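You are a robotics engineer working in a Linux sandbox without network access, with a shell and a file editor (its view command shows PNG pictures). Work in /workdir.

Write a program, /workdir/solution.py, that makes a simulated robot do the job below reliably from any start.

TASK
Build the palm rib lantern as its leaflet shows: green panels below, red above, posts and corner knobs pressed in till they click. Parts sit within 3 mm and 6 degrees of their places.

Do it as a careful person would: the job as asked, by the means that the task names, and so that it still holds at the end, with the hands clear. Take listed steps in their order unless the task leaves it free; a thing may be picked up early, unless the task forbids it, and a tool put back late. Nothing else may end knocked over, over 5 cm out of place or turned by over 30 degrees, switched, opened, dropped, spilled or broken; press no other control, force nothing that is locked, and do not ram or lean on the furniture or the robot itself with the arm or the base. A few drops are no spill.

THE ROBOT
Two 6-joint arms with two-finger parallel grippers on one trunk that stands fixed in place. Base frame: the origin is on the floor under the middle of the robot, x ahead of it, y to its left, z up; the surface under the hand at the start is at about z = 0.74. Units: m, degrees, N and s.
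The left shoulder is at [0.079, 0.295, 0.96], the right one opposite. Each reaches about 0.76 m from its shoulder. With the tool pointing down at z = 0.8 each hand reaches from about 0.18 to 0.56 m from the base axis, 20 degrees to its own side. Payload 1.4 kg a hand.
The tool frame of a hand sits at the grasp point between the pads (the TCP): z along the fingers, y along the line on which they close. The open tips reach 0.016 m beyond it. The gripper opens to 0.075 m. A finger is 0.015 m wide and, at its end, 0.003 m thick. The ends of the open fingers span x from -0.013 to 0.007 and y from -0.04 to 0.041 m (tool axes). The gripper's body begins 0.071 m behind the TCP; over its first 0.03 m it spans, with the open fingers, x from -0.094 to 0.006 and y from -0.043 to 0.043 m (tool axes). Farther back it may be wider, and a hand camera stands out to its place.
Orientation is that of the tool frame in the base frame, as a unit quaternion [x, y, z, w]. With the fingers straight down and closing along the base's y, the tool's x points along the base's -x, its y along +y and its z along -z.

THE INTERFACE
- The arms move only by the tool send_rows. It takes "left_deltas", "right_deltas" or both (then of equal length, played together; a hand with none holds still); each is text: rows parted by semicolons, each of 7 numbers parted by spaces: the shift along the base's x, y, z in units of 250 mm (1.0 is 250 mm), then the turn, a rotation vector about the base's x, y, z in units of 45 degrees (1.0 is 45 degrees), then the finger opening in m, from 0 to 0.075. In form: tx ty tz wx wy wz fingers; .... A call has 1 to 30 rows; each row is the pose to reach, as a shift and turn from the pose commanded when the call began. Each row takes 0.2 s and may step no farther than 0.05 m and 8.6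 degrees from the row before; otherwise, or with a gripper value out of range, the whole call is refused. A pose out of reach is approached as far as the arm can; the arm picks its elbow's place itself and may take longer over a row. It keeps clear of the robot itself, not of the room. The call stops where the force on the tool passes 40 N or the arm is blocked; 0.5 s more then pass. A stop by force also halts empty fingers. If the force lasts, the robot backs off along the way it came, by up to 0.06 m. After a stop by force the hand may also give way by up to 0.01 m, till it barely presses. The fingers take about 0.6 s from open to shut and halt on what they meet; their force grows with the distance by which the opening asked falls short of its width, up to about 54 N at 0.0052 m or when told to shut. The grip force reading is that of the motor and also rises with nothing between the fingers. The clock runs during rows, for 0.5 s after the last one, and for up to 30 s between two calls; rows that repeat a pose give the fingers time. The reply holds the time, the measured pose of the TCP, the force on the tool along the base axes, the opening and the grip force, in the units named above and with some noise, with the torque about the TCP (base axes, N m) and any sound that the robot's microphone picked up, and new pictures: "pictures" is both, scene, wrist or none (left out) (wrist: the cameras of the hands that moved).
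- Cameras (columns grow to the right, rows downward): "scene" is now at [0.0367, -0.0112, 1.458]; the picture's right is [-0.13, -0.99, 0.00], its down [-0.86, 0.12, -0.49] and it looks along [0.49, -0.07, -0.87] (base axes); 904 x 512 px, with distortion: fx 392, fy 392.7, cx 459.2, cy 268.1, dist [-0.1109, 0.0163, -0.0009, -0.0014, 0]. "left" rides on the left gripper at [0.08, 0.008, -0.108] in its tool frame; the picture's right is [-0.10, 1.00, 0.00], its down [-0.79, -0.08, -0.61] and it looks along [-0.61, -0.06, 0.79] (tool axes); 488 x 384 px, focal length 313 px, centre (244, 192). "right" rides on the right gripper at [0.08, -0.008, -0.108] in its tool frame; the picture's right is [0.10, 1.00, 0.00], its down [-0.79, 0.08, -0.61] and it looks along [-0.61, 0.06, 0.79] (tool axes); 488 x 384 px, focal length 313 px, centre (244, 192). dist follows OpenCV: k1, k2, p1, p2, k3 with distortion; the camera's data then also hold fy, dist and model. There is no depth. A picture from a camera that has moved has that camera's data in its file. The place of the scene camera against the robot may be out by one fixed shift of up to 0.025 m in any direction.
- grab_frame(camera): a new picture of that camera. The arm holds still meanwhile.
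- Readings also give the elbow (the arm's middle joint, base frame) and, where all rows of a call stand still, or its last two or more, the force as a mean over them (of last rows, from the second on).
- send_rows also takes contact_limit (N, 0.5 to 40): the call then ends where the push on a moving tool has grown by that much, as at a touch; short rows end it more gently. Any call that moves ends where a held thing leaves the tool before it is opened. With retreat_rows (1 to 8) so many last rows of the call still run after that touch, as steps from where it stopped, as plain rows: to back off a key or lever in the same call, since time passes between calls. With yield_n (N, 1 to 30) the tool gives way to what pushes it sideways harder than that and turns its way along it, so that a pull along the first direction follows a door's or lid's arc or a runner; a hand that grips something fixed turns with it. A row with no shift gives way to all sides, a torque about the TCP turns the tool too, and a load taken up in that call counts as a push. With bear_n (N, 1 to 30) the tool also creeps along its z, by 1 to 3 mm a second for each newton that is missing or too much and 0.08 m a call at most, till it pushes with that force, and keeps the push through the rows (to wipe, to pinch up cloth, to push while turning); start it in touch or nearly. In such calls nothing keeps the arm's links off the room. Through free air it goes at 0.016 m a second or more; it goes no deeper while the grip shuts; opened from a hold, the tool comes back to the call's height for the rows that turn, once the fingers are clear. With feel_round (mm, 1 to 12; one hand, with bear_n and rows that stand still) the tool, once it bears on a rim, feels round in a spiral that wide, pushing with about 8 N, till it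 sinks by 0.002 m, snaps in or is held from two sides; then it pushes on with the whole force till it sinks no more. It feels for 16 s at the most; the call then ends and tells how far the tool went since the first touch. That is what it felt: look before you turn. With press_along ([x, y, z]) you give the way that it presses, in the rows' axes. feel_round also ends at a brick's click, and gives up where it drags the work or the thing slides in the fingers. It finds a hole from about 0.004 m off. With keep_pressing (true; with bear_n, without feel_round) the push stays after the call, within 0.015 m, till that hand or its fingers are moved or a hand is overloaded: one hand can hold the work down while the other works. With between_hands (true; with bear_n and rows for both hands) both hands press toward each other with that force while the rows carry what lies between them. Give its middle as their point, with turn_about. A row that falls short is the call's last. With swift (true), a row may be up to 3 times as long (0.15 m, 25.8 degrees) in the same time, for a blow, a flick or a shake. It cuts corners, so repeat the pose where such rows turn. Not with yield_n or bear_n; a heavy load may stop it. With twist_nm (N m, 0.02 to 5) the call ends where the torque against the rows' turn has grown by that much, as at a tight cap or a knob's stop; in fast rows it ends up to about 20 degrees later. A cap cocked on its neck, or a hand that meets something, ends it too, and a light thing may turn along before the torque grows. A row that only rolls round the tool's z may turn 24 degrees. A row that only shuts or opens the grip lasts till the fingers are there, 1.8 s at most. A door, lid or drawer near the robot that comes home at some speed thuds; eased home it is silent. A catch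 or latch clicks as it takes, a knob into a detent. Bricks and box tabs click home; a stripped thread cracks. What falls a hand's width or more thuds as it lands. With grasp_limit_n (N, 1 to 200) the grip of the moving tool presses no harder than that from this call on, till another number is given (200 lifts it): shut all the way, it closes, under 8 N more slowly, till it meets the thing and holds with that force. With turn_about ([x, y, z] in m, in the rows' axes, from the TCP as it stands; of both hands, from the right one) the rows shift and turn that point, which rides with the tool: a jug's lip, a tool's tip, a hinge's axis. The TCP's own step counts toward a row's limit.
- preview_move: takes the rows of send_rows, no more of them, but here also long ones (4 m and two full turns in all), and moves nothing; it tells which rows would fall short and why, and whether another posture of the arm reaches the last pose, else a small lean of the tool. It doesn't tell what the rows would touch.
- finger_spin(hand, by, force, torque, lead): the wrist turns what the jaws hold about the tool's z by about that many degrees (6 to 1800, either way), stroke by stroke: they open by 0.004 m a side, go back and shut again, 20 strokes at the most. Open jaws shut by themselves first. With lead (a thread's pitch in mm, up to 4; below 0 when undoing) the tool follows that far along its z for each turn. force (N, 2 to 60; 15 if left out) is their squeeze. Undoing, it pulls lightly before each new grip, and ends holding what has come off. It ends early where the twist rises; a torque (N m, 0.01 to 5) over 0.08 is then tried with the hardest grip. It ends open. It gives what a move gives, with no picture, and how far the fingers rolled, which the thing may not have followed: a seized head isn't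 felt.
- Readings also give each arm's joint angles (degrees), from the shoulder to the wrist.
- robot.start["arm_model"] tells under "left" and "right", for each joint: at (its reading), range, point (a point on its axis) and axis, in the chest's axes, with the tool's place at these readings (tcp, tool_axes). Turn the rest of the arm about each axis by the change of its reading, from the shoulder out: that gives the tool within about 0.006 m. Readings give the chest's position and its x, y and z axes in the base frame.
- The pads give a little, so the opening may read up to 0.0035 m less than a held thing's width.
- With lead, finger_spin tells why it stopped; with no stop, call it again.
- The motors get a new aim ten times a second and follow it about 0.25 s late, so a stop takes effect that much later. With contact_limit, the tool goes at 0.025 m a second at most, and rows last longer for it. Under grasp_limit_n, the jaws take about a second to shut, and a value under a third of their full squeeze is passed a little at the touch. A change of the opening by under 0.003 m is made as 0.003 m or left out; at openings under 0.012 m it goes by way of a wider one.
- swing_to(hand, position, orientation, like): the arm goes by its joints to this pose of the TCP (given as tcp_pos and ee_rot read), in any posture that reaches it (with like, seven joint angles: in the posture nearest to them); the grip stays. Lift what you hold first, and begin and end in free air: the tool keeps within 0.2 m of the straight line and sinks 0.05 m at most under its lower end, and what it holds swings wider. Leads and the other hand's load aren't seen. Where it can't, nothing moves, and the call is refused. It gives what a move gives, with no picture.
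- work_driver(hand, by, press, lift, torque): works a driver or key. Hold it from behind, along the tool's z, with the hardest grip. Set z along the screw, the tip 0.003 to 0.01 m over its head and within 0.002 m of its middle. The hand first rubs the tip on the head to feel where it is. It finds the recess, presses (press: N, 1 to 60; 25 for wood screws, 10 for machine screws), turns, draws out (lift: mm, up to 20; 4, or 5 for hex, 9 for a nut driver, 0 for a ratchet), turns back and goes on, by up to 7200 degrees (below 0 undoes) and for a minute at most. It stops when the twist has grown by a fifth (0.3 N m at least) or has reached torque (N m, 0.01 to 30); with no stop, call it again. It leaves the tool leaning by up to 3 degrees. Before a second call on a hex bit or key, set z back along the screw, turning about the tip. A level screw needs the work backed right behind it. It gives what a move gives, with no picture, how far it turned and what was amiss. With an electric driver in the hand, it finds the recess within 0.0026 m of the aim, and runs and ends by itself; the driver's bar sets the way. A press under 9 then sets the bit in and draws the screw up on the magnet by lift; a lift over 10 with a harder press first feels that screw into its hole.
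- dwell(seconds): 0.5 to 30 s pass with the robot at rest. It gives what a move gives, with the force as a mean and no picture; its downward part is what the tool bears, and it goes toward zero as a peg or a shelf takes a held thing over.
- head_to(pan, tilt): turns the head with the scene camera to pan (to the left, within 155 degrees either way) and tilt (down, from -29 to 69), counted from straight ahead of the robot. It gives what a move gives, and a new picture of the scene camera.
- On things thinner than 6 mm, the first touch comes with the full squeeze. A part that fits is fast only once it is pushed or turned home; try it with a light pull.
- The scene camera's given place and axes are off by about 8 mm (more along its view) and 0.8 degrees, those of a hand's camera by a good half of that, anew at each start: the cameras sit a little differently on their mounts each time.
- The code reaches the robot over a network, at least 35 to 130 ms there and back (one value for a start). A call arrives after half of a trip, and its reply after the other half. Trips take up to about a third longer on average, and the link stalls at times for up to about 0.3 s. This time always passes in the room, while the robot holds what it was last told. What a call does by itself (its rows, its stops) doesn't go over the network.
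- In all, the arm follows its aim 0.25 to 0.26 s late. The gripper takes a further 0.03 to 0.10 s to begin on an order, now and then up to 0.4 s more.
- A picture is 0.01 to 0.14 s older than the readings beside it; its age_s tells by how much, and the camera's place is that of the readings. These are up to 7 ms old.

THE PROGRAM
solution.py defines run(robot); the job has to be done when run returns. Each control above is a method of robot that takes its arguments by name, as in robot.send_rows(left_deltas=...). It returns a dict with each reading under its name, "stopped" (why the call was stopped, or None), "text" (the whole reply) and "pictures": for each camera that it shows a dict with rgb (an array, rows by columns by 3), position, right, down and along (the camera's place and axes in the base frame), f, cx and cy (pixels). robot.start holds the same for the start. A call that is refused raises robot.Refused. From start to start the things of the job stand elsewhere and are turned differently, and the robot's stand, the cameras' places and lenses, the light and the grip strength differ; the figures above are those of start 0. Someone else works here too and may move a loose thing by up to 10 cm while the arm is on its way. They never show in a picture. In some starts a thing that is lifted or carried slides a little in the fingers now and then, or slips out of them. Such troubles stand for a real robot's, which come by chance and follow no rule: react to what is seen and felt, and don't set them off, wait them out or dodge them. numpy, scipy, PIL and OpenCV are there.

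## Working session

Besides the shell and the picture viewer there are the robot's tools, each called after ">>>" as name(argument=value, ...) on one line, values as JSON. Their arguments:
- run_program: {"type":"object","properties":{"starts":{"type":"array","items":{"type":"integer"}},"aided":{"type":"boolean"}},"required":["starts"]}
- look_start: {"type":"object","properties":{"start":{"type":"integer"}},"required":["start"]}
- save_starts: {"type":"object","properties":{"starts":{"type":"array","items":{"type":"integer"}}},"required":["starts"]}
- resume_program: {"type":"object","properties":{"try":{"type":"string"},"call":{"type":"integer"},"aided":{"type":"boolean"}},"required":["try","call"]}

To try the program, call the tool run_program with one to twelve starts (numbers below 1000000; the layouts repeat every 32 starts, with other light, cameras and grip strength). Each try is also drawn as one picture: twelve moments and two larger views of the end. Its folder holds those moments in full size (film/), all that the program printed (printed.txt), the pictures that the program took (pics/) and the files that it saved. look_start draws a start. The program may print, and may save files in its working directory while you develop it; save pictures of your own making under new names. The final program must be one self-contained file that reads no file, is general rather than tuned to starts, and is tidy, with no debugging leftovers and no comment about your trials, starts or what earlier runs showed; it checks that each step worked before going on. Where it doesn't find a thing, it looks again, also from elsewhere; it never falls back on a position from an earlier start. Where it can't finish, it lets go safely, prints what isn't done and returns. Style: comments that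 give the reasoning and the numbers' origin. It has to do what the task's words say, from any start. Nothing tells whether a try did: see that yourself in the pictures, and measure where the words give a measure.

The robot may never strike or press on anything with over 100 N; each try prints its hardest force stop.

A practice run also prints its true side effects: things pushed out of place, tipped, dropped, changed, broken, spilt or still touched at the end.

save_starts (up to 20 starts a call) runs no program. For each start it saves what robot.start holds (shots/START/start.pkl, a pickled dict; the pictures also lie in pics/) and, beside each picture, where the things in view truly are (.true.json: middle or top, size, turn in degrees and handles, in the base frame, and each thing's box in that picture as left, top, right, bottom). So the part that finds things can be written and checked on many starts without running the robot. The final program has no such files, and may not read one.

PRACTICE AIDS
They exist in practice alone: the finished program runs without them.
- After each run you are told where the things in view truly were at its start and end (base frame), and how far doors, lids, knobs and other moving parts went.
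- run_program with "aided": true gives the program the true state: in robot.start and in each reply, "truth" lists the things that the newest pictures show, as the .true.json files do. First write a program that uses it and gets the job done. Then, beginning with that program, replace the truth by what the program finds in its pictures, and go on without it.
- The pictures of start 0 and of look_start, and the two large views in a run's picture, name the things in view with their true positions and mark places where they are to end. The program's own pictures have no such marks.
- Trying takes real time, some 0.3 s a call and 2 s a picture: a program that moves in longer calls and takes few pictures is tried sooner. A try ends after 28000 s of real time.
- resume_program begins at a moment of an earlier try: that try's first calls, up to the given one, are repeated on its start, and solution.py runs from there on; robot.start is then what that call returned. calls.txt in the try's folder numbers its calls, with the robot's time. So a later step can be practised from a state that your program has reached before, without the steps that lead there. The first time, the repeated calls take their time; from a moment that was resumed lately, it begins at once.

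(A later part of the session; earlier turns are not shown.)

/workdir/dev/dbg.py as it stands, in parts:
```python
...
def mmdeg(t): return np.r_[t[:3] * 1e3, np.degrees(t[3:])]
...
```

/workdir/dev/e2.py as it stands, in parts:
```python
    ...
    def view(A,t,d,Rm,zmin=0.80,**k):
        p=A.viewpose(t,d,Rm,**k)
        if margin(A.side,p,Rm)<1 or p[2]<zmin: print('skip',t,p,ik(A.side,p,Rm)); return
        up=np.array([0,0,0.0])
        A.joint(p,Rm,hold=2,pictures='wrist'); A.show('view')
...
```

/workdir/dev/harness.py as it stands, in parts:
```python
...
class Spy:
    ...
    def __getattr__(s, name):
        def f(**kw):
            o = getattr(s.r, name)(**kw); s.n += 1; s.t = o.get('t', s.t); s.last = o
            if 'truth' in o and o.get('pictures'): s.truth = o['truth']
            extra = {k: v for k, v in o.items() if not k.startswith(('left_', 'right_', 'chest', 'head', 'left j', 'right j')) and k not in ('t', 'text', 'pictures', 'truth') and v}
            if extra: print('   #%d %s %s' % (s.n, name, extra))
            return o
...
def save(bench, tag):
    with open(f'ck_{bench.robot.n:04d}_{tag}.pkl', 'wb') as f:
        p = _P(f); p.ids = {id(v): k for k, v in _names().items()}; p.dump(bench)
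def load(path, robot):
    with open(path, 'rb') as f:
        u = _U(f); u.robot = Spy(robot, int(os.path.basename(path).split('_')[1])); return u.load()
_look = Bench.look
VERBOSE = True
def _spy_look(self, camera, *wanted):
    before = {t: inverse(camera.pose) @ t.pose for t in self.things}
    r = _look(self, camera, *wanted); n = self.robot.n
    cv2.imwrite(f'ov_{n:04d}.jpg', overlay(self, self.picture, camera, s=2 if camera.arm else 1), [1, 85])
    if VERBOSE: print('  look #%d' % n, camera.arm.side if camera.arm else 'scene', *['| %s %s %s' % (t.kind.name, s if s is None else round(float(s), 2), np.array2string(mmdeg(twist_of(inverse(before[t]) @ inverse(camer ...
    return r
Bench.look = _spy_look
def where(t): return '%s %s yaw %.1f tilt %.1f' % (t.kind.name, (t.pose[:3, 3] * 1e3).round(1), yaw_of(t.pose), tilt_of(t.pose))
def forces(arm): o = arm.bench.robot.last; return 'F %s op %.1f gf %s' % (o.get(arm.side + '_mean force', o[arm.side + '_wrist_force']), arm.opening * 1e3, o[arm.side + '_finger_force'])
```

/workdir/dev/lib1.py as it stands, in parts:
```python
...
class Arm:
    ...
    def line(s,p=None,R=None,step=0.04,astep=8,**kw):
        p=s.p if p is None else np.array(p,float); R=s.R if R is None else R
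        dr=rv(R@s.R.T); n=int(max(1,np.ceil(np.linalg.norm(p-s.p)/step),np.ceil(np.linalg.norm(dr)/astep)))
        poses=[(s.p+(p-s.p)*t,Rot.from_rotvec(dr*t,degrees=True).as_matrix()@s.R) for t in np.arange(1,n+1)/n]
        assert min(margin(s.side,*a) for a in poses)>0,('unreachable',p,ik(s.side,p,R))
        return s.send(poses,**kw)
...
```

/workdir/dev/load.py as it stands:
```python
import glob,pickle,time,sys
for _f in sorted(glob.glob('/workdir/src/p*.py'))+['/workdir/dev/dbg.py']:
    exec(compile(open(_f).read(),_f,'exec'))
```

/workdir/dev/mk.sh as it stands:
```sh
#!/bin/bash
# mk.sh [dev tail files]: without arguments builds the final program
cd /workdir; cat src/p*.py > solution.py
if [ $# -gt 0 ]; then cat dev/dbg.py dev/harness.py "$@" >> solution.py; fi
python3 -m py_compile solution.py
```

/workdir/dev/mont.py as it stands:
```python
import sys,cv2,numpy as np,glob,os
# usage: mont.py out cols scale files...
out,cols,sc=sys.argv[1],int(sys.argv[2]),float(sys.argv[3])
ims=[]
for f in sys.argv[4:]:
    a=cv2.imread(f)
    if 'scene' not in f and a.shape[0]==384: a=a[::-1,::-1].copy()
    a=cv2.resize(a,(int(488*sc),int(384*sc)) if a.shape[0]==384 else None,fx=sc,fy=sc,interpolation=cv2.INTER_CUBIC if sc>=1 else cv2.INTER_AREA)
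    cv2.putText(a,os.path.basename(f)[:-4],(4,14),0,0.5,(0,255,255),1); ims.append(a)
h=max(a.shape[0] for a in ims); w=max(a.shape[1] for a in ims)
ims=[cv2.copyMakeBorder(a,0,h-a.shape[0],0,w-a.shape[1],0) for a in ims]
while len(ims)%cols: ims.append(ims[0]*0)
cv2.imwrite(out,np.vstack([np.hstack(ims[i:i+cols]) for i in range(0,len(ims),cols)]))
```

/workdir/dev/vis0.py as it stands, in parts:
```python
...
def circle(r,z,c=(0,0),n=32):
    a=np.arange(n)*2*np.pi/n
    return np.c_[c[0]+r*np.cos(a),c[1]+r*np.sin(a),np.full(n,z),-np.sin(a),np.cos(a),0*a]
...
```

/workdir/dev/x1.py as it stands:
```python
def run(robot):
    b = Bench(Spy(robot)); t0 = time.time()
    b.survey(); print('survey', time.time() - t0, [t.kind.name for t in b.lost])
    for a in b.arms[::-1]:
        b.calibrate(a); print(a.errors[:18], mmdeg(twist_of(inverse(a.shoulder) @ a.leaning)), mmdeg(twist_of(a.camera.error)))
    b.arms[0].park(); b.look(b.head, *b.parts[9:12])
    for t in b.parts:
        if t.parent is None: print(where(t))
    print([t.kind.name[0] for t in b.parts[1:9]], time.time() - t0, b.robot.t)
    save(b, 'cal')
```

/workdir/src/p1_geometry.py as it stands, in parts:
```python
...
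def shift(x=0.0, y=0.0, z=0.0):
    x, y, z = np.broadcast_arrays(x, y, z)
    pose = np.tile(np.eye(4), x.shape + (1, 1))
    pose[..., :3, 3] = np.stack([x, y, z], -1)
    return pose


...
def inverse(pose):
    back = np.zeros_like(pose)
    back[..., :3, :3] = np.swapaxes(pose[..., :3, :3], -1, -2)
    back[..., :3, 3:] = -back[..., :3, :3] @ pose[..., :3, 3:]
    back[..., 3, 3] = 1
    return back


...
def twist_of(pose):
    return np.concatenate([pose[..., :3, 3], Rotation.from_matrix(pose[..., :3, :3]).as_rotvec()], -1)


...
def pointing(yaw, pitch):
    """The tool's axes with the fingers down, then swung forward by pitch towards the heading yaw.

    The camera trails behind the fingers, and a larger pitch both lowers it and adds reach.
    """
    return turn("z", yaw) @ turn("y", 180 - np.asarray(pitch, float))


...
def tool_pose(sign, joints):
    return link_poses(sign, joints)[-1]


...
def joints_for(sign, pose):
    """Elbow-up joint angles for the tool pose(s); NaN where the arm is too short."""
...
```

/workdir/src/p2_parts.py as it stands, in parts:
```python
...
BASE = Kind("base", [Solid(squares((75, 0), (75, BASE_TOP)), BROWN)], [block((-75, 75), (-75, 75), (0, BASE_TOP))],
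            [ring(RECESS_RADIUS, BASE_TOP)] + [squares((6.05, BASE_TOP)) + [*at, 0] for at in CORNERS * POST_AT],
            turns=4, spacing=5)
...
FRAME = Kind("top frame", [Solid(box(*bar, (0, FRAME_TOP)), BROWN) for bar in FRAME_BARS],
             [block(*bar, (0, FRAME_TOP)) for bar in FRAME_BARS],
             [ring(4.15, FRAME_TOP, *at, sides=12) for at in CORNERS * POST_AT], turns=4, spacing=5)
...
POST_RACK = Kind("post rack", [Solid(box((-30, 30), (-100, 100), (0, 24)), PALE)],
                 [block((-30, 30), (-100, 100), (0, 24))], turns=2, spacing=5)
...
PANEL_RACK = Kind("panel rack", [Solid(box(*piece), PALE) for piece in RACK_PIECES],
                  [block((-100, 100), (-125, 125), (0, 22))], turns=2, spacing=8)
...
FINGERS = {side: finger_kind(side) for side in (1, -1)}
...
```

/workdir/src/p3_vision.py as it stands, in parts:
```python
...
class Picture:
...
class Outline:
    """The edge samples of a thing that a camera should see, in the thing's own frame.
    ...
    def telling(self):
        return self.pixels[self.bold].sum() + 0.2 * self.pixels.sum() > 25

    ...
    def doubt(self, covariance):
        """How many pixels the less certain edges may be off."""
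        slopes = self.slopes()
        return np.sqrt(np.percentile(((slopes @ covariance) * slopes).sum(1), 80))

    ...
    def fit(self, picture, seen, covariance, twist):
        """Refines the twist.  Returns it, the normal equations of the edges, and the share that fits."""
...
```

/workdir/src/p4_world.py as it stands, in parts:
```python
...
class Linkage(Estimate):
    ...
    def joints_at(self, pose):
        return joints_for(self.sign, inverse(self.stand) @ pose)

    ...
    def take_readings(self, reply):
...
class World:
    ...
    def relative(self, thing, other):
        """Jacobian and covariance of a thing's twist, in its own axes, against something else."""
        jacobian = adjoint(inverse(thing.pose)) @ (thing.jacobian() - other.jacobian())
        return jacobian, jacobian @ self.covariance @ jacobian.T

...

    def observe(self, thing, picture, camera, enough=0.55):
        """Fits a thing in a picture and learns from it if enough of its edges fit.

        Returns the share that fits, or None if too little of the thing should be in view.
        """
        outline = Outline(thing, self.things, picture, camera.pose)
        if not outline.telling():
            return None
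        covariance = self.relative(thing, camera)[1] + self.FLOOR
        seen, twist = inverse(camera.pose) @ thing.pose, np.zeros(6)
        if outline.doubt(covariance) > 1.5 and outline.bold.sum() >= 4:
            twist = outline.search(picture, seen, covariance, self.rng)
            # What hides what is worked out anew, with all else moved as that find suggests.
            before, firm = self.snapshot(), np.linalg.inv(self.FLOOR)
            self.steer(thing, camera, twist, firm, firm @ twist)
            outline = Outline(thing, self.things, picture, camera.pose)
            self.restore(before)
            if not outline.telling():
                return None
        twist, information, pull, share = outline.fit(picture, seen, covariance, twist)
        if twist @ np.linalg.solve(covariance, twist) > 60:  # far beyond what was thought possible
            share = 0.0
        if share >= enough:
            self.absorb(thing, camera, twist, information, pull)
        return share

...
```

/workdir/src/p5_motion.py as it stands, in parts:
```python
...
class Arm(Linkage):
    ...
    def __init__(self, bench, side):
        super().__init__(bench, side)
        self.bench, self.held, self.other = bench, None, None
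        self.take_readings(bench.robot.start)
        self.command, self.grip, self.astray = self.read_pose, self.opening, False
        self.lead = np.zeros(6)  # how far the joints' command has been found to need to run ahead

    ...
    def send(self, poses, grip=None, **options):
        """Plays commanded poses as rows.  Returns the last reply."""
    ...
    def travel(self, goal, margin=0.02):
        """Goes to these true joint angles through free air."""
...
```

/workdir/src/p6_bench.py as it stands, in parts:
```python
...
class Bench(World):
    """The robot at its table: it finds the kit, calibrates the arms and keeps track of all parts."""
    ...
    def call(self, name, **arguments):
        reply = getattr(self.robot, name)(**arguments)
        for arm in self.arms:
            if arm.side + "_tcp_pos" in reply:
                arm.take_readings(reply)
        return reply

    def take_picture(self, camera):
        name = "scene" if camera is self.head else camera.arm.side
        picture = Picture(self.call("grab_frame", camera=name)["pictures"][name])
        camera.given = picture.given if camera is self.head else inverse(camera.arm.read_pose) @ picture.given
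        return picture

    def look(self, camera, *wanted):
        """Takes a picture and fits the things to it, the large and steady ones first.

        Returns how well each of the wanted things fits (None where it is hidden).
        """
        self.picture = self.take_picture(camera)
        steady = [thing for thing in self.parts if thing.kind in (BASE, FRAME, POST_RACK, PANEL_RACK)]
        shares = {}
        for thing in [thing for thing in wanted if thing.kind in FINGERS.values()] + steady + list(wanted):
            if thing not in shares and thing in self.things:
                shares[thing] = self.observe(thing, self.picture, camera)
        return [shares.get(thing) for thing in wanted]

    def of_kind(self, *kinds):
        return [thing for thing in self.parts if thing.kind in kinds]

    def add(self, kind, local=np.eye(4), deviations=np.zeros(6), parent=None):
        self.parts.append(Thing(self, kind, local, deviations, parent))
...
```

>>> run_program(starts=[0], aided=true)

```text
start 0: the program crashed; ended at 32 s after 7 calls; force stops 0; side effects: none; picture: runs/012_start0/film.png
truly, at the start (base frame, m): lantern base middle [0.534, 0.07, 0.752], turned 92.0 degrees; candle cup middle [0.294, 0.237, 0.751], turned 137.0 degrees; battery candle middle [0.288, 0.161, 0.771], turned -117.0 degrees; green woven panel middle [0.385, 0.419, 0.776], turned -90.0 degrees; green woven panel middle [0.435, 0.291, 0.776], turned -90.0 degrees; green woven panel middle [0.535, 0.419, 0.776], turned -90.0 degrees; green woven panel middle [0.485, 0.291, 0.776], turned -90.0 degrees; red woven panel middle [0.435, 0.419, 0.776], turned -90.0 degrees; red woven panel middle [0.385, 0.291, 0.776], turned -90.0 degrees;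 red woven panel middle [0.485, 0.419, 0.776], turned -90.0 degrees; red woven panel middle [0.535, 0.291, 0.776], turned -90.0 degrees; top frame middle [0.416, -0.385, 0.745], turned -151.0 degrees; lantern roof middle [0.38, -0.051, 0.765], turned -97.0 degrees; grooved post middle [0.55, -0.085, 0.829], turned -90.0 degrees; corner knob middle [0.324, -0.148, 0.752], turned -127.0 degrees; grooved post middle [0.55, -0.135, 0.829], turned -90.0 degrees
truly, at the end (base frame, m): lantern base middle [0.534, 0.07, 0.752], turned 92.0 degrees; candle cup middle [0.294, 0.237, 0.751], turned 137.0 degrees; battery candle middle [0.288, 0.161, 0.771], turned -117.0 degrees; green woven panel middle [0.385, 0.419, 0.776], turned -90.0 degrees; green woven panel middle [0.435, 0.291, 0.776], turned -90.0 degrees; green woven panel middle [0.535, 0.419, 0.776], turned -90.0 degrees; green woven panel middle [0.485, 0.291, 0.776], turned -90.0 degrees; red woven panel middle [0.435, 0.419, 0.776], turned -90.0 degrees; red woven panel middle [0.385, 0.291, 0.776], turned -90.0 degrees; red woven panel middle [0.485, 0.419, 0.776], turned -90.0 degrees; red woven panel middle [0.535, 0.291, 0.776], turned -90.0 degrees; top frame middle [0.416, -0.385, 0.745], turned -151.0 degrees; lantern roof middle [0.38, -0.051, 0.765], turned -97.0 degrees; grooved post middle [0.55, -0.085, 0.829], turned -90.0 degrees; corner knob middle [0.324, -0.148, 0.752], turned -127.0 degrees; grooved post middle [0.55, -0.135, 0.829], turned -90.0 degrees
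survey 20.06212592124939 []
  look #6 right | base 0.95 [148.6 -10.5 -33.5 -62.1 -25.2  64.6] | finger 0.95 [ 38.7 -36.1 140.7  30.2  27.5 -81.2] | finger 1.0 [-35.8  33.  136.4  30.2  27.5 -81.2]
Traceback (most recent call last):
  File "solution.py", line 1343, in run
    b.calibrate(a); print(a.errors[:18], mmdeg(twist_of(inverse(a.shoulder) @ a.leaning)), mmdeg(twist_of(a.camera.error)))
    ~~~~~~~~~~~^^^
  File "solution.py", line 1266, in calibrate
    seen += (self.look(arm.camera, target, *arm.fingers * (seen < 3))[0] or 0) > 0.55
                                            ~~~~~~~~~~~~^~~~~~~~~~~~
TypeError: can't multiply sequence by non-int of type 'numpy.bool'
```

```bash
cd /workdir; python3 - <<'EOF'
s=open('src/p5_motion.py').read()
s=s.replace('''        self.command, self.grip, self.astray = self.read_pose, self.opening, False
''','''        self.camera.given = inverse(self.read_pose) @ Picture(bench.robot.start["pictures"][side]).given
        self.command, self.grip, self.astray = self.read_pose, self.opening, False
''')
open('src/p5_motion.py','w').write(s)
s=open('src/p6_bench.py').read()
s=s.replace("seen += (self.look(arm.camera, target, *arm.fingers * (seen < 3))[0] or 0) > 0.55","seen += int((self.look(arm.camera, target, *arm.fingers * (seen < 3))[0] or 0) > 0.55)")
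open('src/p6_bench.py','w').write(s)
EOF
dev/mk.sh dev/x1.py
```

```text
(no output)
```

>>> run_program(starts=[0], aided=true)

```text
start 0: the program crashed; ended at 68 s after 21 calls; force stops 0; side effects: none; picture: runs/013_start0/film.png
truly, at the start (base frame, m): lantern base middle [0.534, 0.07, 0.752], turned 92.0 degrees; candle cup middle [0.294, 0.237, 0.751], turned 137.0 degrees; battery candle middle [0.288, 0.161, 0.771], turned -117.0 degrees; green woven panel middle [0.385, 0.419, 0.776], turned -90.0 degrees; green woven panel middle [0.435, 0.291, 0.776], turned -90.0 degrees; green woven panel middle [0.535, 0.419, 0.776], turned -90.0 degrees; green woven panel middle [0.485, 0.291, 0.776], turned -90.0 degrees; red woven panel middle [0.435, 0.419, 0.776], turned -90.0 degrees; red woven panel middle [0.385, 0.291, 0.776], turned -90.0 degrees; red woven panel middle [0.485, 0.419, 0.776], turned -90.0 degrees; red woven panel middle [0.535, 0.291, 0.776], turned -90.0 degrees; top frame middle [0.416, -0.385, 0.745], turned -151.0 degrees; lantern roof middle [0.38, -0.051, 0.765], turned -97.0 degrees; grooved post middle [0.55, -0.085, 0.829], turned -90.0 degrees; corner knob middle [0.324, -0.148, 0.752], turned -127.0 degrees; grooved post middle [0.55, -0.135, 0.829], turned -90.0 degrees
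truly, at the end (base frame, m): lantern base middle [0.534, 0.07, 0.752], turned 92.0 degrees; candle cup middle [0.294, 0.237, 0.751], turned 137.0 degrees; battery candle middle [0.288, 0.161, 0.771], turned -117.0 degrees; green woven panel middle [0.385, 0.419, 0.776], turned -90.0 degrees; green woven panel middle [0.435, 0.291, 0.776], turned -90.0 degrees; green woven panel middle [0.535, 0.419, 0.776], turned -90.0 degrees; green woven panel middle [0.485, 0.291, 0.776], turned -90.0 degrees; red woven panel middle [0.435, 0.419, 0.776], turned -90.0 degrees; red woven panel middle [0.385, 0.291, 0.776], turned -90.0 degrees; red woven panel middle [0.485, 0.419, 0.776], turned -90.0 degrees; red woven panel middle [0.535, 0.291, 0.776], turned -90.0 degrees; top frame middle [0.416, -0.385, 0.745], turned -151.0 degrees; lantern roof middle [0.38, -0.051, 0.765], turned -97.0 degrees; grooved post middle [0.55, -0.085, 0.829], turned -90.0 degrees; corner knob middle [0.324, -0.148, 0.752], turned -127.0 degrees; grooved post middle [0.55, -0.135, 0.829], turned -90.0 degrees
survey 19.02175807952881 []
  look #7 right | base 0.38 [20.7 23.6 10.8 -1.1 -3.4  2. ] | finger 0.98 [-2.7  3.   2.2 -0.1 -0.4  0.1] | finger 0.93 [-2.6  3.   2.3 -0.1 -0.4  0.1]
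  look #9 right | post rack 0.46 [-22.6  -5.2  -1.7  -1.    3.1  -1.6] | finger 0.94 [-0.5  0.3  0.5 -0.1  0.  -0.1] | finger 0.95 [-0.6  0.3  0.6 -0.1  0.  -0.1]
  look #11 right | top frame 0.97 [-23.5 -29.5 -22.1  -0.9   4.6   2.5] | finger 0.96 [ 1.2 -0.2 -1.1  0.2 -0.1  0.1] | finger 0.86 [ 1.4 -0.2 -1.4  0.2 -0.1  0.1]
  look #13 right | base 0.0  | finger 0.97 [-0.   0.6  0.9  0.   0.1  0. ] | finger 0.98 [-0.   0.6  0.9  0.   0.1  0. ]
  look #15 right | post rack 0.65 [-2.5  2.3  1.8  0.5  0.4  0.3] | finger 1.0 [-0.6 -0.9 -0.2 -0.1 -0.  -0.1] | finger 0.99 [-0.7 -0.9 -0.1 -0.1 -0.  -0.1]
  look #17 right | top frame 0.99 [ 2.3 -5.1  0.2 -0.6 -0.1 -0.3] | finger 1.0 [-1.4  0.7  0.3 -0.1 -0.  -0.1] | finger 0.95 [-1.5  0.7  0.4 -0.1 -0.  -0.1]
  look #19 right | base 0.0 
  look #21 right | post rack 0.52 [ 1.5  0.7  0.7  0.2 -0.2 -0.2]
Traceback (most recent call last):
  File "solution.py", line 1344, in run
    b.calibrate(a); print(a.errors[:18], mmdeg(twist_of(inverse(a.shoulder) @ a.leaning)), mmdeg(twist_of(a.camera.error)))
    ~~~~~~~~~~~^^^
  File "solution.py", line 1269, in calibrate
    raise Trouble(f"the {arm.side} hand's camera does not find the kit")
<run_path>.Trouble: the right hand's camera does not find the kit
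```

```bash
cd /workdir/runs/013_start0; python3 ../../dev/mont.py /tmp/a.png 3 0.62 ov_0007.jpg ov_0009.jpg ov_0011.jpg ov_0013.jpg ov_0015.jpg ov_0019.jpg
```

```text
(no output)
```

View /tmp/a.png

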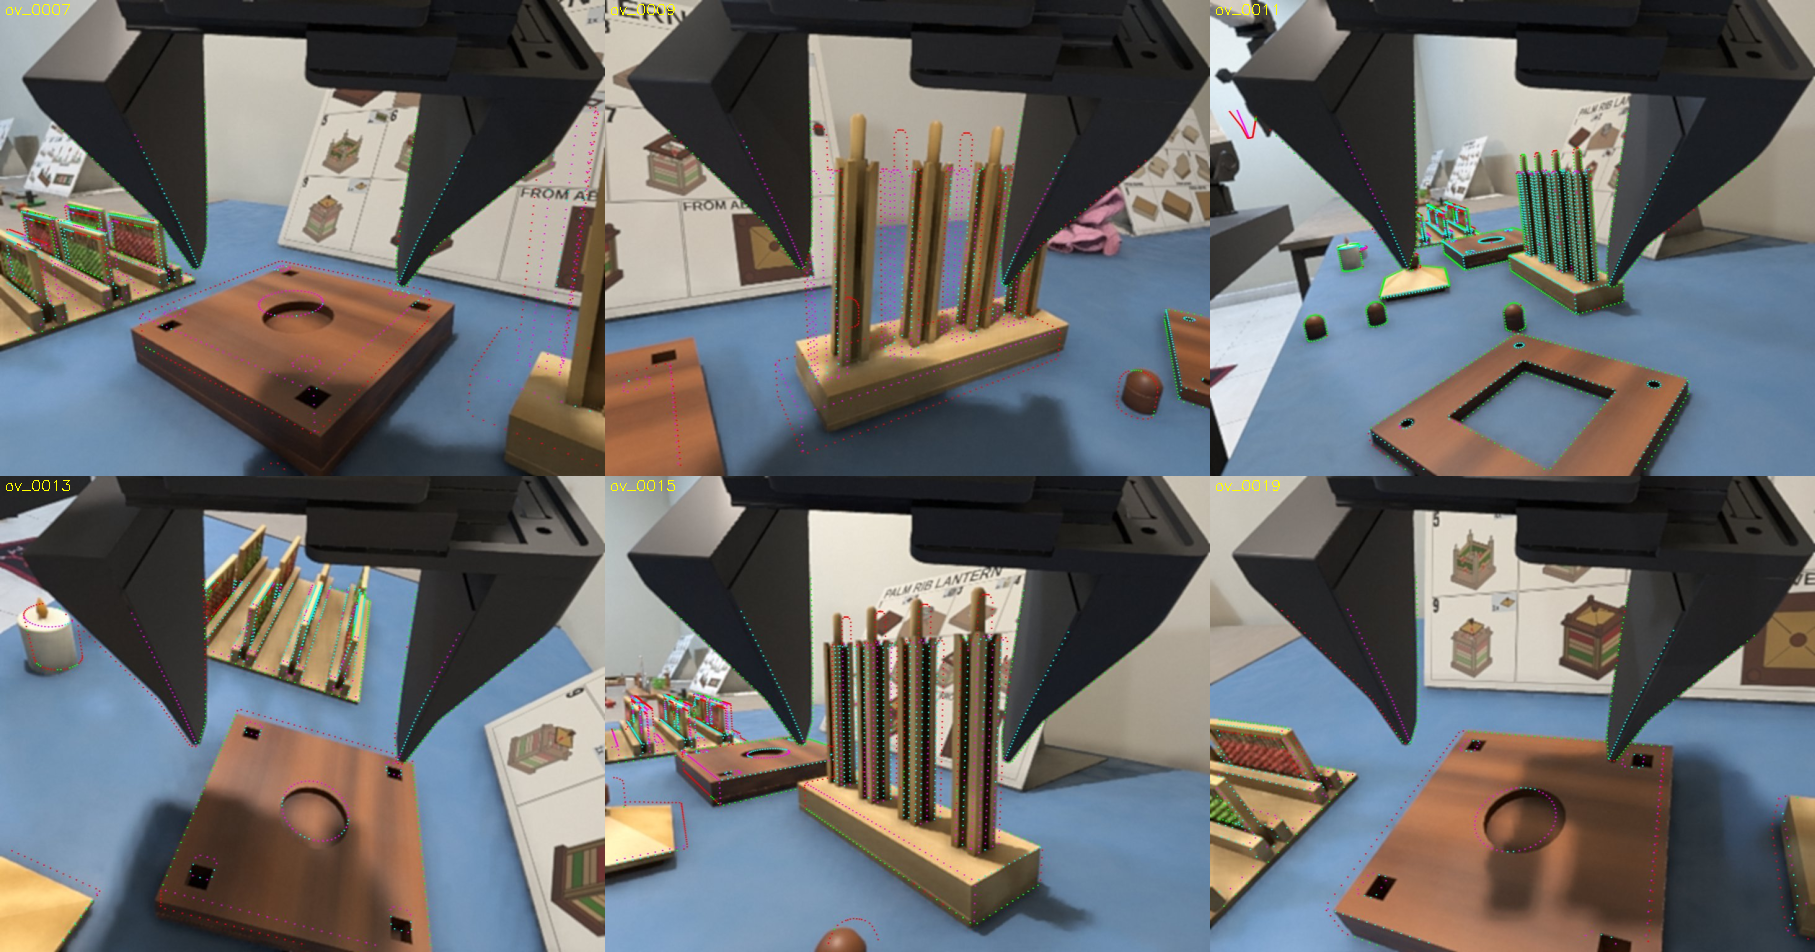

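```bash
cd /workdir; python3 - <<'EOF'
s=open('src/p4_world.py').read()
s=s.replace('''    def observe(self, thing, picture, camera, enough=0.55):
        """Fits a thing in a picture and learns from it if enough of its edges fit.

        Returns the share that fits, or None if too little of the thing should be in view.
        """
        outline = Outline(thing, self.things, picture, camera.pose)
        if not outline.telling():
            return None
        covariance = self.relative(thing, camera)[1] + self.FLOOR
''','''    def observe(self, thing, picture, camera, enough=0.55, doubt=np.inf):
        """Fits a thing in a picture and learns from it if enough of its edges fit.

        Returns the share that fits, or None if too little of the thing should be in view, or if its
        edges are more pixels in doubt than given.
        """
        outline = Outline(thing, self.things, picture, camera.pose)
        covariance = self.relative(thing, camera)[1] + self.FLOOR
        if not outline.telling() or outline.doubt(covariance) > doubt:
            return None
''')
open('src/p4_world.py','w').write(s)
s=open('src/p6_bench.py').read()
old=s[s.index("        self.picture = self.take_picture(camera)"):s.index("    def of_kind")]
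new='''        self.picture = self.take_picture(camera)
        steady = self.of_kind(BASE, FRAME, POST_RACK, PANEL_RACK)
        first = [thing for thing in wanted if thing.kind in FINGERS.values() or thing in steady]
        shares = {}
        for thing in first + steady + list(wanted):
            if thing in self.things and thing not in shares:
                # A corner of a thing that was not aimed at is easily mistaken, so it is not searched for.
                limits = {} if thing in wanted else {"enough": 0.7, "doubt": 4}
                shares[thing] = self.observe(thing, self.picture, camera, **limits)
        return [shares.get(thing) for thing in wanted]

'''
s=s.replace(old,new)
open('src/p6_bench.py','w').write(s)
s=open('dev/harness.py').read()
s=s.replace('''            if 'truth' in o and''','''            with open('log.pkl', 'ab') as fh: pickle.dump((s.n, name, kw, {k: ({c: {a: b for a, b in d.items() if a != 'rgb'} for c, d in v.items()} if k == 'pictures' and v else v) for k, v in o.items()}), fh)
            if 'truth' in o and''')
s=s.replace('''    r = _look(self, camera, *wanted); n = self.robot.n
''','''    self.asked = (camera, wanted); save(self, 'look')
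    r = _look(self, camera, *wanted); n = self.robot.n
''')
open('dev/harness.py','w').write(s)
EOF
cat > dev/replay.py <<'EOF'
# offline: exec this; readlog(run), relook(run, n) -> bench, camera, wanted, picture as at look #n
exec(open('/workdir/dev/load.py').read())
exec(open('/workdir/dev/harness.py').read().split('_look = Bench.look')[0]); exec('def where' + open('/workdir/dev/harness.py').read().split('def where')[1])
def rundir(run): return glob.glob('/workdir/runs/%03d_*' % run)[0] if isinstance(run, int) else '/workdir/runs/' + run
def readlog(run):
    out = {}
    with open(rundir(run) + '/log.pkl', 'rb') as f:
        while True:
            try: e = pickle.load(f); out[e[0]] = e[1:]
            except EOFError: return out
class Fake:
    start = None; Refused = Exception
def reply_at(run, n, log=None):
    o = (log or readlog(run))[n][2]
    for c, d in (o.get('pictures') or {}).items():
        fs = [f for f in glob.glob(rundir(run) + '/pics/*_%s.png' % c) if int(os.path.basename(f).split('_')[0]) == n + 1 - min(log or readlog(run)) + 1]
        d['rgb'] = cv2.imread(fs[0])[..., ::-1].copy()
    return o
def relook(run, n):
    b = load(rundir(run) + '/ck_%04d_look.pkl' % (n - 1), Fake); o = reply_at(run, n)
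    def call(name, **k):
        for a in b.arms:
            if a.side + '_tcp_pos' in o: a.take_readings(o)
        return o
    b.call = call
    return (b,) + b.asked
EOF
dev/mk.sh dev/x1.py
```

```text
(no output)
```

>>> run_program(starts=[0], aided=true)

```text
start 0: the program ran to its end; ended at 106 s after 39 calls; force stops 0; side effects: none; picture: runs/014_start0/film.png
truly, at the start (base frame, m): lantern base middle [0.534, 0.07, 0.752], turned 92.0 degrees; candle cup middle [0.294, 0.237, 0.751], turned 137.0 degrees; battery candle middle [0.288, 0.161, 0.771], turned -117.0 degrees; green woven panel middle [0.385, 0.419, 0.776], turned -90.0 degrees; green woven panel middle [0.435, 0.291, 0.776], turned -90.0 degrees; green woven panel middle [0.535, 0.419, 0.776], turned -90.0 degrees; green woven panel middle [0.485, 0.291, 0.776], turned -90.0 degrees; red woven panel middle [0.435, 0.419, 0.776], turned -90.0 degrees; red woven panel middle [0.385, 0.291, 0.776], turned -90.0 degrees; red woven panel middle [0.485, 0.419, 0.776], turned -90.0 degrees; red woven panel middle [0.535, 0.291, 0.776], turned -90.0 degrees; top frame middle [0.416, -0.385, 0.745], turned -151.0 degrees; lantern roof middle [0.38, -0.051, 0.765], turned -97.0 degrees; grooved post middle [0.55, -0.085, 0.829], turned -90.0 degrees; corner knob middle [0.324, -0.148, 0.752], turned -127.0 degrees; grooved post middle [0.55, -0.135, 0.829], turned -90.0 degrees
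truly, at the end (base frame, m): lantern base middle [0.534, 0.07, 0.752], turned 92.0 degrees; candle cup middle [0.294, 0.237, 0.751], turned 137.0 degrees; battery candle middle [0.288, 0.161, 0.771], turned -117.0 degrees; green woven panel middle [0.385, 0.419, 0.776], turned -90.0 degrees; green woven panel middle [0.435, 0.291, 0.776], turned -90.0 degrees; green woven panel middle [0.535, 0.419, 0.776], turned -90.0 degrees; green woven panel middle [0.485, 0.291, 0.776], turned -90.0 degrees; red woven panel middle [0.435, 0.419, 0.776], turned -90.0 degrees; red woven panel middle [0.385, 0.291, 0.776], turned -90.0 degrees; red woven panel middle [0.485, 0.419, 0.776], turned -90.0 degrees; red woven panel middle [0.535, 0.291, 0.776], turned -90.0 degrees; top frame middle [0.416, -0.385, 0.745], turned -151.0 degrees; lantern roof middle [0.38, -0.051, 0.765], turned -97.0 degrees; grooved post middle [0.55, -0.085, 0.829], turned -90.0 degrees; corner knob middle [0.324, -0.148, 0.752], turned -127.0 degrees; grooved post middle [0.55, -0.135, 0.829], turned -90.0 degrees
9 [ 0.9  1.7 12.7 -0.2 -4.4  0.1] | finger 0.99 [-2.7  3.   2.1 -0.1 -0.4  0.1] | finger 0.91 [-2.6  3.   2.3 -0.1 -0.4  0.1]
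  look #10 right | top frame 1.0 [-4.3  2.8 -7.9  0.5  1.4  1.3] | finger 0.97 [ 0.3  0.  -0.  -0.1 -0.1 -0.1] | finger 0.92 [ 0.1  0.   0.  -0.1 -0.1 -0.1]
  look #13 right | base 1.0 [-0.5  0.2 -0.1 -0.1 -0.  -0.1] | finger 0.93 [-1.   0.3  0.5  0.1  0.   0.2] | finger 0.94 [-0.7  0.3  0.4  0.1  0.   0.2]
  look #15 right | post rack 1.0 [-0.5  0.3  1.  -0.1  0.  -0. ]
  look #17 right | top frame 0.95 [-1.4  0.3  2.5  0.  -0.   0.1]
  look #19 right | base 1.0 [ 1.   0.3  1.4  0.2 -0.4  0. ]
  look #21 right | post rack 0.99 [ 1.   0.8 -0.2  0.1  0.   0.3]
[-0.91  0.22 -0.38  3.42 -3.82  1.39  0.    0.05  0.01  0.6   0.71  0.    0.09  0.04  0.03 -0.03  0.01  0.03] [ 1.45  1.82 -3.88 -0.52 -0.53 -0.  ] [-2.64 -0.56 -3.9   0.49  0.06  0.04]
  look #24 left | base 0.99 [  7.7  -5.2 -15.2   1.8   0.8   0.5] | finger 0.95 [ 0.9 -2.9  8.3 -0.1  0.2  0.1] | finger 0.98 [ 1.1 -2.9  8.4 -0.1  0.2  0.1]
  look #26 left | base 0.99 [-2.1  1.1 -2.5  0.3  0.1  0.3] | finger 1.0 [ 0.   0.  -0.5 -0.1 -0.1 -0. ] | finger 0.97 [ 0.   0.  -0.4 -0.1 -0.1 -0. ]
  look #28 left | panel rack 0.89 [-1.9 -1.8  0.5  0.6  0.1 -0. ] | finger 0.91 [ 0.2 -0.4  0.3  0.2  0.1  0. ] | finger 0.96 [ 0.2 -0.4  0.1  0.2  0.1  0. ]
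  look #30 left | base 0.98 [ 0.7  0.4  0.4  0.2 -0.2  0.1]
  look #32 left | panel rack 0.96 [-0.8 -0.3  0.6  0.1  0.1  0.1]
  look #34 left | base 1.0 [-0.4 -0.3 -0.4  0.   0.1 -0.2]
  look #37 left | panel rack 0.95 [-1.7 -0.1  0.5 -0.1  0.1  0.1]
[ 0.53  0.62 -0.1  -1.15 -1.64 -0.63  0.    0.02  0.05  0.37  0.74  0.    0.1   0.02  0.01 -0.01 -0.01  0.03] [-2.73  6.11  1.    0.02 -0.76 -0.  ] [ 2.77  5.39 -6.47 -0.15  0.03 -0.04]
  look #39 scene | post rack 1.0 [-0.  -0.1 -0.   0.   0.  -0. ] | post 0.95 [-0.  -0.1 -0.   0.   0.  -0. ] | post 0.97 [-0.  -0.1 -0.   0.   0.  -0. ]
panel rack [462.3 352.5 740.1] yaw -1.0 tilt 0.0
post rack [ 543.7 -165.2  740.1] yaw -1.0 tilt 0.0
top frame [ 405.6 -389.   740. ] yaw 28.5 tilt 0.0
base [531.7  65.1 739.8] yaw 1.0 tilt 0.0
roof [375.3 -53.3 740. ] yaw -8.0 tilt 0.0
candle [286.6 160.3 740. ] yaw 0.0 tilt 0.0
cup [294. 237. 740.] yaw -0.0 tilt 0.0
knob [ 317.3 -150.   740. ] yaw 0.0 tilt 0.0
knob [ 446.2 -254.4  740. ] yaw -0.0 tilt 0.0
knob [ 253.6 -147.6  740. ] yaw 0.0 tilt 0.0
knob [ 653.4 -149.2  740. ] yaw 0.0 tilt 0.0
['r', 'g', 'g', 'r', 'g', 'r', 'r', 'g'] 83.57793879508972 106.3
```

```bash
cd /workdir; cat > dev/x2.py <<'EOF'
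def run(robot):
    b = load('/workdir/runs/014_start0/ck_0039_cal.pkl', robot); rng = np.random.default_rng(1); out = []
    a = b.arms[1]
    for pose in (shift(.36, -.02, .86) @ pointing(40, 10), shift(.42, -.06, .93) @ pointing(10, 35)):
        a.travel(a.joints_at(pose)); q0 = joints_for(a.sign, a.command); q = q0.copy()
        for k in range(60):
            step = rng.normal(0, [.3, .8, 1.5][k % 3], 6) - .15 * (q - q0); q1 = q + step; before = a.read.copy()
            n = [1, 4][k // 30]
            o = a.send(tool_pose(a.sign, q + np.outer(np.r_[1:n + 1, n] / n, step))); q = q1
            out.append((q.copy(), before, a.read.copy(), o['right_wrist_force'], n))
    pickle.dump(out, open('fr.pkl', 'wb'))
EOF
dev/mk.sh dev/x2.py
```

```text
(no output)
```

>>> resume_program(try="014_start0", call=39)

```text
start 0: the program ran to its end; ended at 268 s after 122 calls; force stops 0; side effects: none; picture: runs/015_start0/film.png
truly, at the start (base frame, m): lantern base middle [0.534, 0.07, 0.752], turned 92.0 degrees; candle cup middle [0.294, 0.237, 0.751], turned 137.0 degrees; battery candle middle [0.288, 0.161, 0.771], turned -117.0 degrees; green woven panel middle [0.385, 0.419, 0.776], turned -90.0 degrees; green woven panel middle [0.435, 0.291, 0.776], turned -90.0 degrees; green woven panel middle [0.535, 0.419, 0.776], turned -90.0 degrees; green woven panel middle [0.485, 0.291, 0.776], turned -90.0 degrees; red woven panel middle [0.435, 0.419, 0.776], turned -90.0 degrees; red woven panel middle [0.385, 0.291, 0.776], turned -90.0 degrees; red woven panel middle [0.485, 0.419, 0.776], turned -90.0 degrees; red woven panel middle [0.535, 0.291, 0.776], turned -90.0 degrees; top frame middle [0.416, -0.385, 0.745], turned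 -151.0 degrees; lantern roof middle [0.38, -0.051, 0.765], turned -97.0 degrees; grooved post middle [0.55, -0.085, 0.829], turned -90.0 degrees; corner knob middle [0.324, -0.148, 0.752], turned -127.0 degrees; grooved post middle [0.55, -0.135, 0.829], turned -90.0 degrees
truly, at the end (base frame, m): lantern base middle [0.534, 0.07, 0.752], turned 92.0 degrees; candle cup middle [0.294, 0.237, 0.751], turned 137.0 degrees; battery candle middle [0.288, 0.161, 0.771], turned -117.0 degrees; green woven panel middle [0.385, 0.419, 0.776], turned -90.0 degrees; green woven panel middle [0.435, 0.291, 0.776], turned -90.0 degrees; green woven panel middle [0.535, 0.419, 0.776], turned -90.0 degrees; green woven panel middle [0.485, 0.291, 0.776], turned -90.0 degrees; red woven panel middle [0.435, 0.419, 0.776], turned -90.0 degrees; red woven panel middle [0.385, 0.291, 0.776], turned -90.0 degrees; red woven panel middle [0.485, 0.419, 0.776], turned -90.0 degrees; red woven panel middle [0.535, 0.291, 0.776], turned -90.0 degrees; top frame middle [0.416, -0.385, 0.745], turned -151.0 degrees; lantern roof middle [0.38, -0.051, 0.765], turned -97.0 degrees; grooved post middle [0.55, -0.085, 0.829], turned -90.0 degrees; corner knob middle [0.324, -0.148, 0.752], turned -127.0 degrees; grooved post middle [0.55, -0.135, 0.829], turned -90.0 degrees
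```

```bash
cd /workdir; python3 -c "import matplotlib" 2>&1; cat > dev/plot.py <<'EOF'
import numpy as np, cv2
def scatter(panels, name, cols=3, w=420, h=300):
    ims=[]
    for title, series in panels:
        im=np.full((h,w,3),255,np.uint8); al=np.vstack([np.c_[x,y] for x,y in series]); lo,hi=al.min(0),al.max(0); sp=np.maximum(hi-lo,1e-9)
        f=lambda x,y:(int(30+(x-lo[0])/sp[0]*(w-40)),int(h-20-(y-lo[1])/sp[1]*(h-40)))
        cv2.line(im,f(lo[0],0),f(hi[0],0),(200,200,200)); cv2.line(im,f(0,lo[1]),f(0,hi[1]),(200,200,200))
        for (x,y),c in zip(series,[(0,0,220),(220,0,0),(0,160,0),(0,150,220),(200,0,200),(0,0,0)]):
            for a,b in zip(x,y): cv2.circle(im,f(a,b),2,c,-1)
        cv2.putText(im,'%s x %.2f..%.2f y %.2f..%.2f'%(title,lo[0],hi[0],lo[1],hi[1]),(4,12),0,.42,(0,0,0)); ims.append(im)
    while len(ims)%cols: ims.append(ims[0]*0)
    cv2.imwrite(name,np.vstack([np.hstack(ims[i:i+cols]) for i in range(0,len(ims),cols)]))
EOF
cat > /tmp/f1.py <<'EOF'
import pickle,sys; sys.path.insert(0,'dev'); from plot import *
o=pickle.load(open('runs/015_start0/fr.pkl','rb'))
c,b,r=(np.array([e[k] for e in o]) for k in range(3))
scatter([('J%d'%(j+1),[((c-b)[s,j],(c-r)[s,j]) for s in (slice(0,30),slice(30,60),slice(60,90),slice(90,120))]) for j in range(6)],'/tmp/a.png')
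EOF
python3 /tmp/f1.py
```

```text
Traceback (most recent call last):
  File "<string>", line 1, in <module>
    import matplotlib
ModuleNotFoundError: No module named 'matplotlib'
```

View /tmp/a.png

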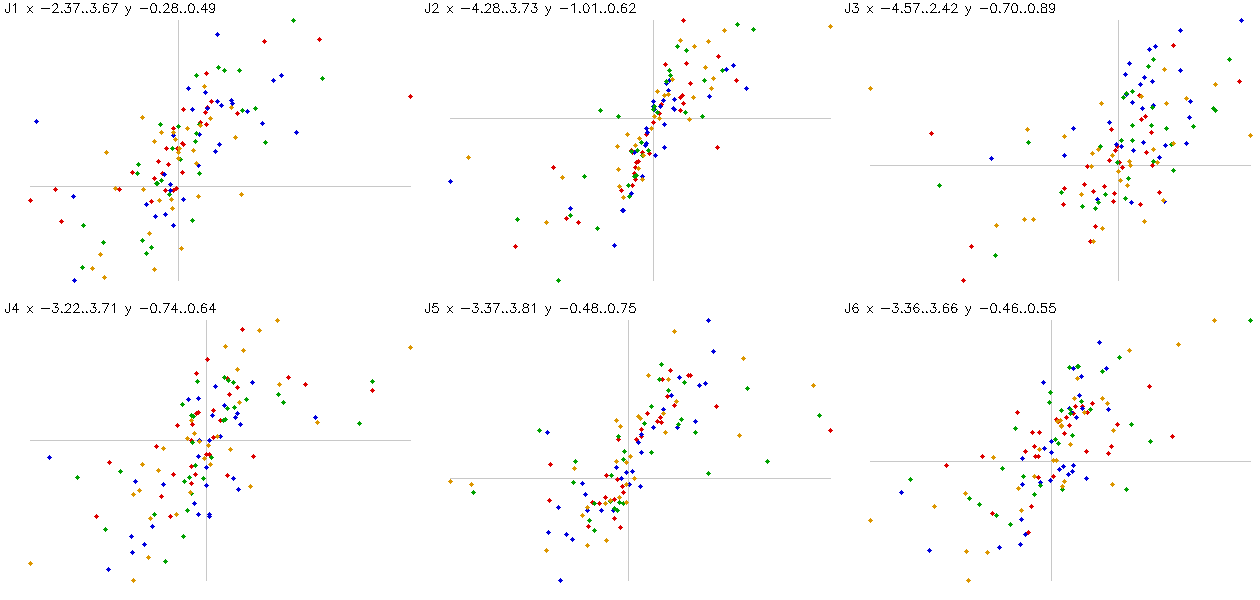

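```bash
cd /workdir; cat > /tmp/f1.py <<'EOF'
exec(open('/workdir/dev/load.py').read())
sys.path.insert(0,'dev'); from plot import *
from scipy.optimize import least_squares
o=pickle.load(open('runs/015_start0/fr.pkl','rb'))
c,b,r=(np.array([e[k] for e in o]) for k in range(3))
res=[]
for s in (slice(0,60),slice(60,120)):
    def pred(p): return b[s]+ (np.clip(b[s],c[s]-p[:6]-p[6:12],c[s]-p[:6]+p[6:12])-b[s])*p[12:18]+p[18:]*(c[s]-b[s])
    p=least_squares(lambda p:(pred(p)-r[s]).ravel(),np.r_[np.zeros(6),np.full(6,.3),np.ones(6),np.zeros(6)]).x
    e=pred(p)-r[s]; res.append(e); print(p.reshape(4,6),'\nrms',e.std(0),'raw',(c-r)[s].std(0))
    print('tcp',(tool_pose(-1,pred(p))[:,:3,3]-tool_pose(-1,r[s])[:,:3,3]).std(0)*1e3,'raw',(tool_pose(-1,c[s])[:,:3,3]-tool_pose(-1,r[s])[:,:3,3]).std(0)*1e3)
    print(np.corrcoef(e.T)); print('autocorr',[np.corrcoef(e[1:,j],e[:-1,j])[0,1].round(2) for j in range(6)])
F=np.array([e[3] for e in o]); print(F[:12])
EOF
python3 /tmp/f1.py
```

```text
[[ 0.21 -0.27  0.06 -0.09  0.28  0.03]
 [ 0.17  0.51  0.06  1.33  0.57  0.85]
 [ 0.6   0.8   1.81  0.42  0.57  0.29]
 [ 0.37  0.21 -0.92  0.71  0.47  0.75]] 
rms [0.09 0.14 0.26 0.21 0.12 0.14] raw [0.15 0.31 0.34 0.28 0.26 0.18]
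tcp [0.74 0.69 0.95] raw [1.27 1.22 2.24]
[[ 1.    0.04 -0.06  0.15  0.51  0.36]
 [ 0.04  1.   -0.63  0.42  0.18  0.05]
 [-0.06 -0.63  1.   -0.78 -0.18 -0.04]
 [ 0.15  0.42 -0.78  1.    0.22  0.04]
 [ 0.51  0.18 -0.18  0.22  1.    0.41]
 [ 0.36  0.05 -0.04  0.04  0.41  1.  ]]
autocorr [np.float64(0.04), np.float64(0.06), np.float64(0.19), np.float64(0.04), np.float64(0.0), np.float64(-0.08)]
[[ 0.2  -0.04  0.12 -0.1   0.19  0.15]
 [-0.08  0.31  0.29  0.65  0.29  0.31]
 [ 0.24  0.75  0.66  0.42  0.78  0.37]
 [ 0.6   0.15  0.36  0.55  0.24  0.55]] 
rms [0.12 0.17 0.25 0.2  0.16 0.14] raw [0.17 0.36 0.29 0.32 0.24 0.23]
tcp [0.71 0.91 1.29] raw [1.21 1.39 2.47]
[[ 1.    0.   -0.12  0.01  0.56  0.51]
 [ 0.    1.   -0.5   0.29  0.06 -0.1 ]
 [-0.12 -0.5   1.   -0.71 -0.19 -0.15]
 [ 0.01  0.29 -0.71  1.    0.18  0.13]
 [ 0.56  0.06 -0.19  0.18  1.    0.48]
 [ 0.51 -0.1  -0.15  0.13  0.48  1.  ]]
autocorr [np.float64(0.22), np.float64(0.11), np.float64(0.23), np.float64(0.02), np.float64(0.17), np.float64(-0.02)]
[[ 1.2  1.  -0.1]
 [-1.  -1.   0.3]
 [-1.1 -0.3 -0.2]
 [-1.8 -1.1  0.5]
 [ 1.2  0.2  0. ]
 [-0.2 -0.9 -0.1]
 [ 1.1  1.4  0.2]
 [-1.1  0.1 -1.2]
 [-3.2 -5.  -0.9]
 [ 0.8  0.3  0.9]
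 [-1.2 -0.8  0. ]
 [-0.9 -2.   0. ]]
```

```bash
cd /workdir; cat > dev/x2.py <<'EOF'
def run(robot):
    b = load('/workdir/runs/014_start0/ck_0039_cal.pkl', robot); rng = np.random.default_rng(1); out = []
    a = b.arms[1]
    a.travel(a.joints_at(shift(.36, -.02, .86) @ pointing(40, 10))); q0 = joints_for(a.sign, a.command); P = a.command
    def rep(tag, f, n=6):
        e = []
        for k in range(n): f(); e.append(mmdeg(np.r_[a.read_pose[:3, 3] - a.command[:3, 3], twist_of(a.read_pose @ inverse(a.command))[3:]]))
        print(tag, 'mean', np.mean(e, 0), 'std', np.std(e, 0)); return np.array(e)
    print(rep('dwell', lambda: b.call('dwell', seconds=1), 4)[:, :3])
    print(rep('zero', lambda: a.send([P]))[:, :3])
    print(rep('zero10', lambda: a.send([P] * 10))[:, :3])
    def sh(a0, a1, n, rp=1): return tool_pose(a.sign, q0 + np.outer(np.r_[np.repeat(np.linspace(a0, a1, n) * np.resize([1, -1], n), rp), 0], [1, 1, -1, 1, 1, 1]))
    for args in ((1.2, .25, 14), (.6, .2, 8), (.7, .1, 14, 2), (.4, .4, 8)): rep('shake%s' % (args,), lambda: a.send(sh(*args)), 8)
    def updown(): a.send([shift(z=.01) @ P] * 2); a.send([shift(z=z) @ P for z in (.006, .003, .001, 0)])
    rep('updown', updown)
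EOF
dev/mk.sh dev/x2.py
```

```text
(no output)
```

>>> resume_program(try="014_start0", call=39)

```text
start 0: the program ran to its end; ended at 270 s after 61 calls; force stops 0; side effects: none; picture: runs/016_start0/film.png
truly, at the start (base frame, m): lantern base middle [0.534, 0.07, 0.752], turned 92.0 degrees; candle cup middle [0.294, 0.237, 0.751], turned 137.0 degrees; battery candle middle [0.288, 0.161, 0.771], turned -117.0 degrees; green woven panel middle [0.385, 0.419, 0.776], turned -90.0 degrees; green woven panel middle [0.435, 0.291, 0.776], turned -90.0 degrees; green woven panel middle [0.535, 0.419, 0.776], turned -90.0 degrees; green woven panel middle [0.485, 0.291, 0.776], turned -90.0 degrees; red woven panel middle [0.435, 0.419, 0.776], turned -90.0 degrees; red woven panel middle [0.385, 0.291, 0.776], turned -90.0 degrees; red woven panel middle [0.485, 0.419, 0.776], turned -90.0 degrees; red woven panel middle [0.535, 0.291, 0.776], turned -90.0 degrees; top frame middle [0.416, -0.385, 0.745], turned -151.0 degrees; lantern roof middle [0.38, -0.051, 0.765], turned -97.0 degrees; grooved post middle [0.55, -0.085, 0.829], turned -90.0 degrees; corner knob middle [0.324, -0.148, 0.752], turned -127.0 degrees; grooved post middle [0.55, -0.135, 0.829], turned -90.0 degrees
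truly, at the end (base frame, m): lantern base middle [0.534, 0.07, 0.752], turned 92.0 degrees; candle cup middle [0.294, 0.237, 0.751], turned 137.0 degrees; battery candle middle [0.288, 0.161, 0.771], turned -117.0 degrees; green woven panel middle [0.385, 0.419, 0.776], turned -90.0 degrees; green woven panel middle [0.435, 0.291, 0.776], turned -90.0 degrees; green woven panel middle [0.535, 0.419, 0.776], turned -90.0 degrees; green woven panel middle [0.485, 0.291, 0.776], turned -90.0 degrees; red woven panel middle [0.435, 0.419, 0.776], turned -90.0 degrees; red woven panel middle [0.385, 0.291, 0.776], turned -90.0 degrees; red woven panel middle [0.485, 0.419, 0.776], turned -90.0 degrees; red woven panel middle [0.535, 0.291, 0.776], turned -90.0 degrees; top frame middle [0.416, -0.385, 0.745], turned -151.0 degrees; lantern roof middle [0.38, -0.051, 0.765], turned -97.0 degrees; grooved post middle [0.55, -0.085, 0.829], turned -90.0 degrees; corner knob middle [0.324, -0.148, 0.752], turned -127.0 degrees; grooved post middle [0.55, -0.135, 0.829], turned -90.0 degrees
dwell mean [ 0.9  -2.91  0.34 -0.    0.19 -0.06] std [0.04 0.05 0.   0.05 0.02 0.01]
[[ 0.83 -2.96  0.34]
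 [ 0.93 -2.96  0.34]
 [ 0.93 -2.86  0.34]
 [ 0.93 -2.86  0.34]]
zero mean [ 0.96 -2.74  0.34  0.08  0.22 -0.05] std [0.05 0.04 0.   0.   0.   0.  ]
[[ 0.93 -2.76  0.34]
 [ 0.93 -2.76  0.34]
 [ 0.93 -2.76  0.34]
 [ 0.93 -2.76  0.34]
 [ 1.03 -2.76  0.34]
 [ 1.03 -2.66  0.34]]
zero10 mean [ 0.96 -2.48  0.43  0.08  0.22 -0.05] std [0.05 0.11 0.04 0.   0.   0.  ]
[[ 1.03 -2.66  0.34]
 [ 1.03 -2.56  0.44]
 [ 0.93 -2.46  0.44]
 [ 0.93 -2.46  0.44]
 [ 0.93 -2.36  0.44]
 [ 0.93 -2.36  0.44]]
shake(1.2, 0.25, 14) mean [ 0.34 -0.18 -0.07  0.06  0.14 -0.  ] std [0.57 0.91 0.75 0.09 0.1  0.05]
shake(0.6, 0.2, 8) mean [-0.1  -0.46 -0.92 -0.02  0.19  0.02] std [0.52 0.15 0.67 0.09 0.06 0.07]
shake(0.7, 0.1, 14, 2) mean [-0.06 -0.15 -0.56  0.09  0.09 -0.06] std [0.47 0.24 0.19 0.05 0.15 0.06]
shake(0.4, 0.4, 8) mean [-0.06 -0.52 -0.9   0.03  0.24  0.01] std [0.44 0.49 0.55 0.06 0.07 0.11]
updown mean [ 1.29  0.22  2.49  0.17 -0.01  0.12] std [0.66 0.41 0.61 0.07 0.06 0.1 ]
```

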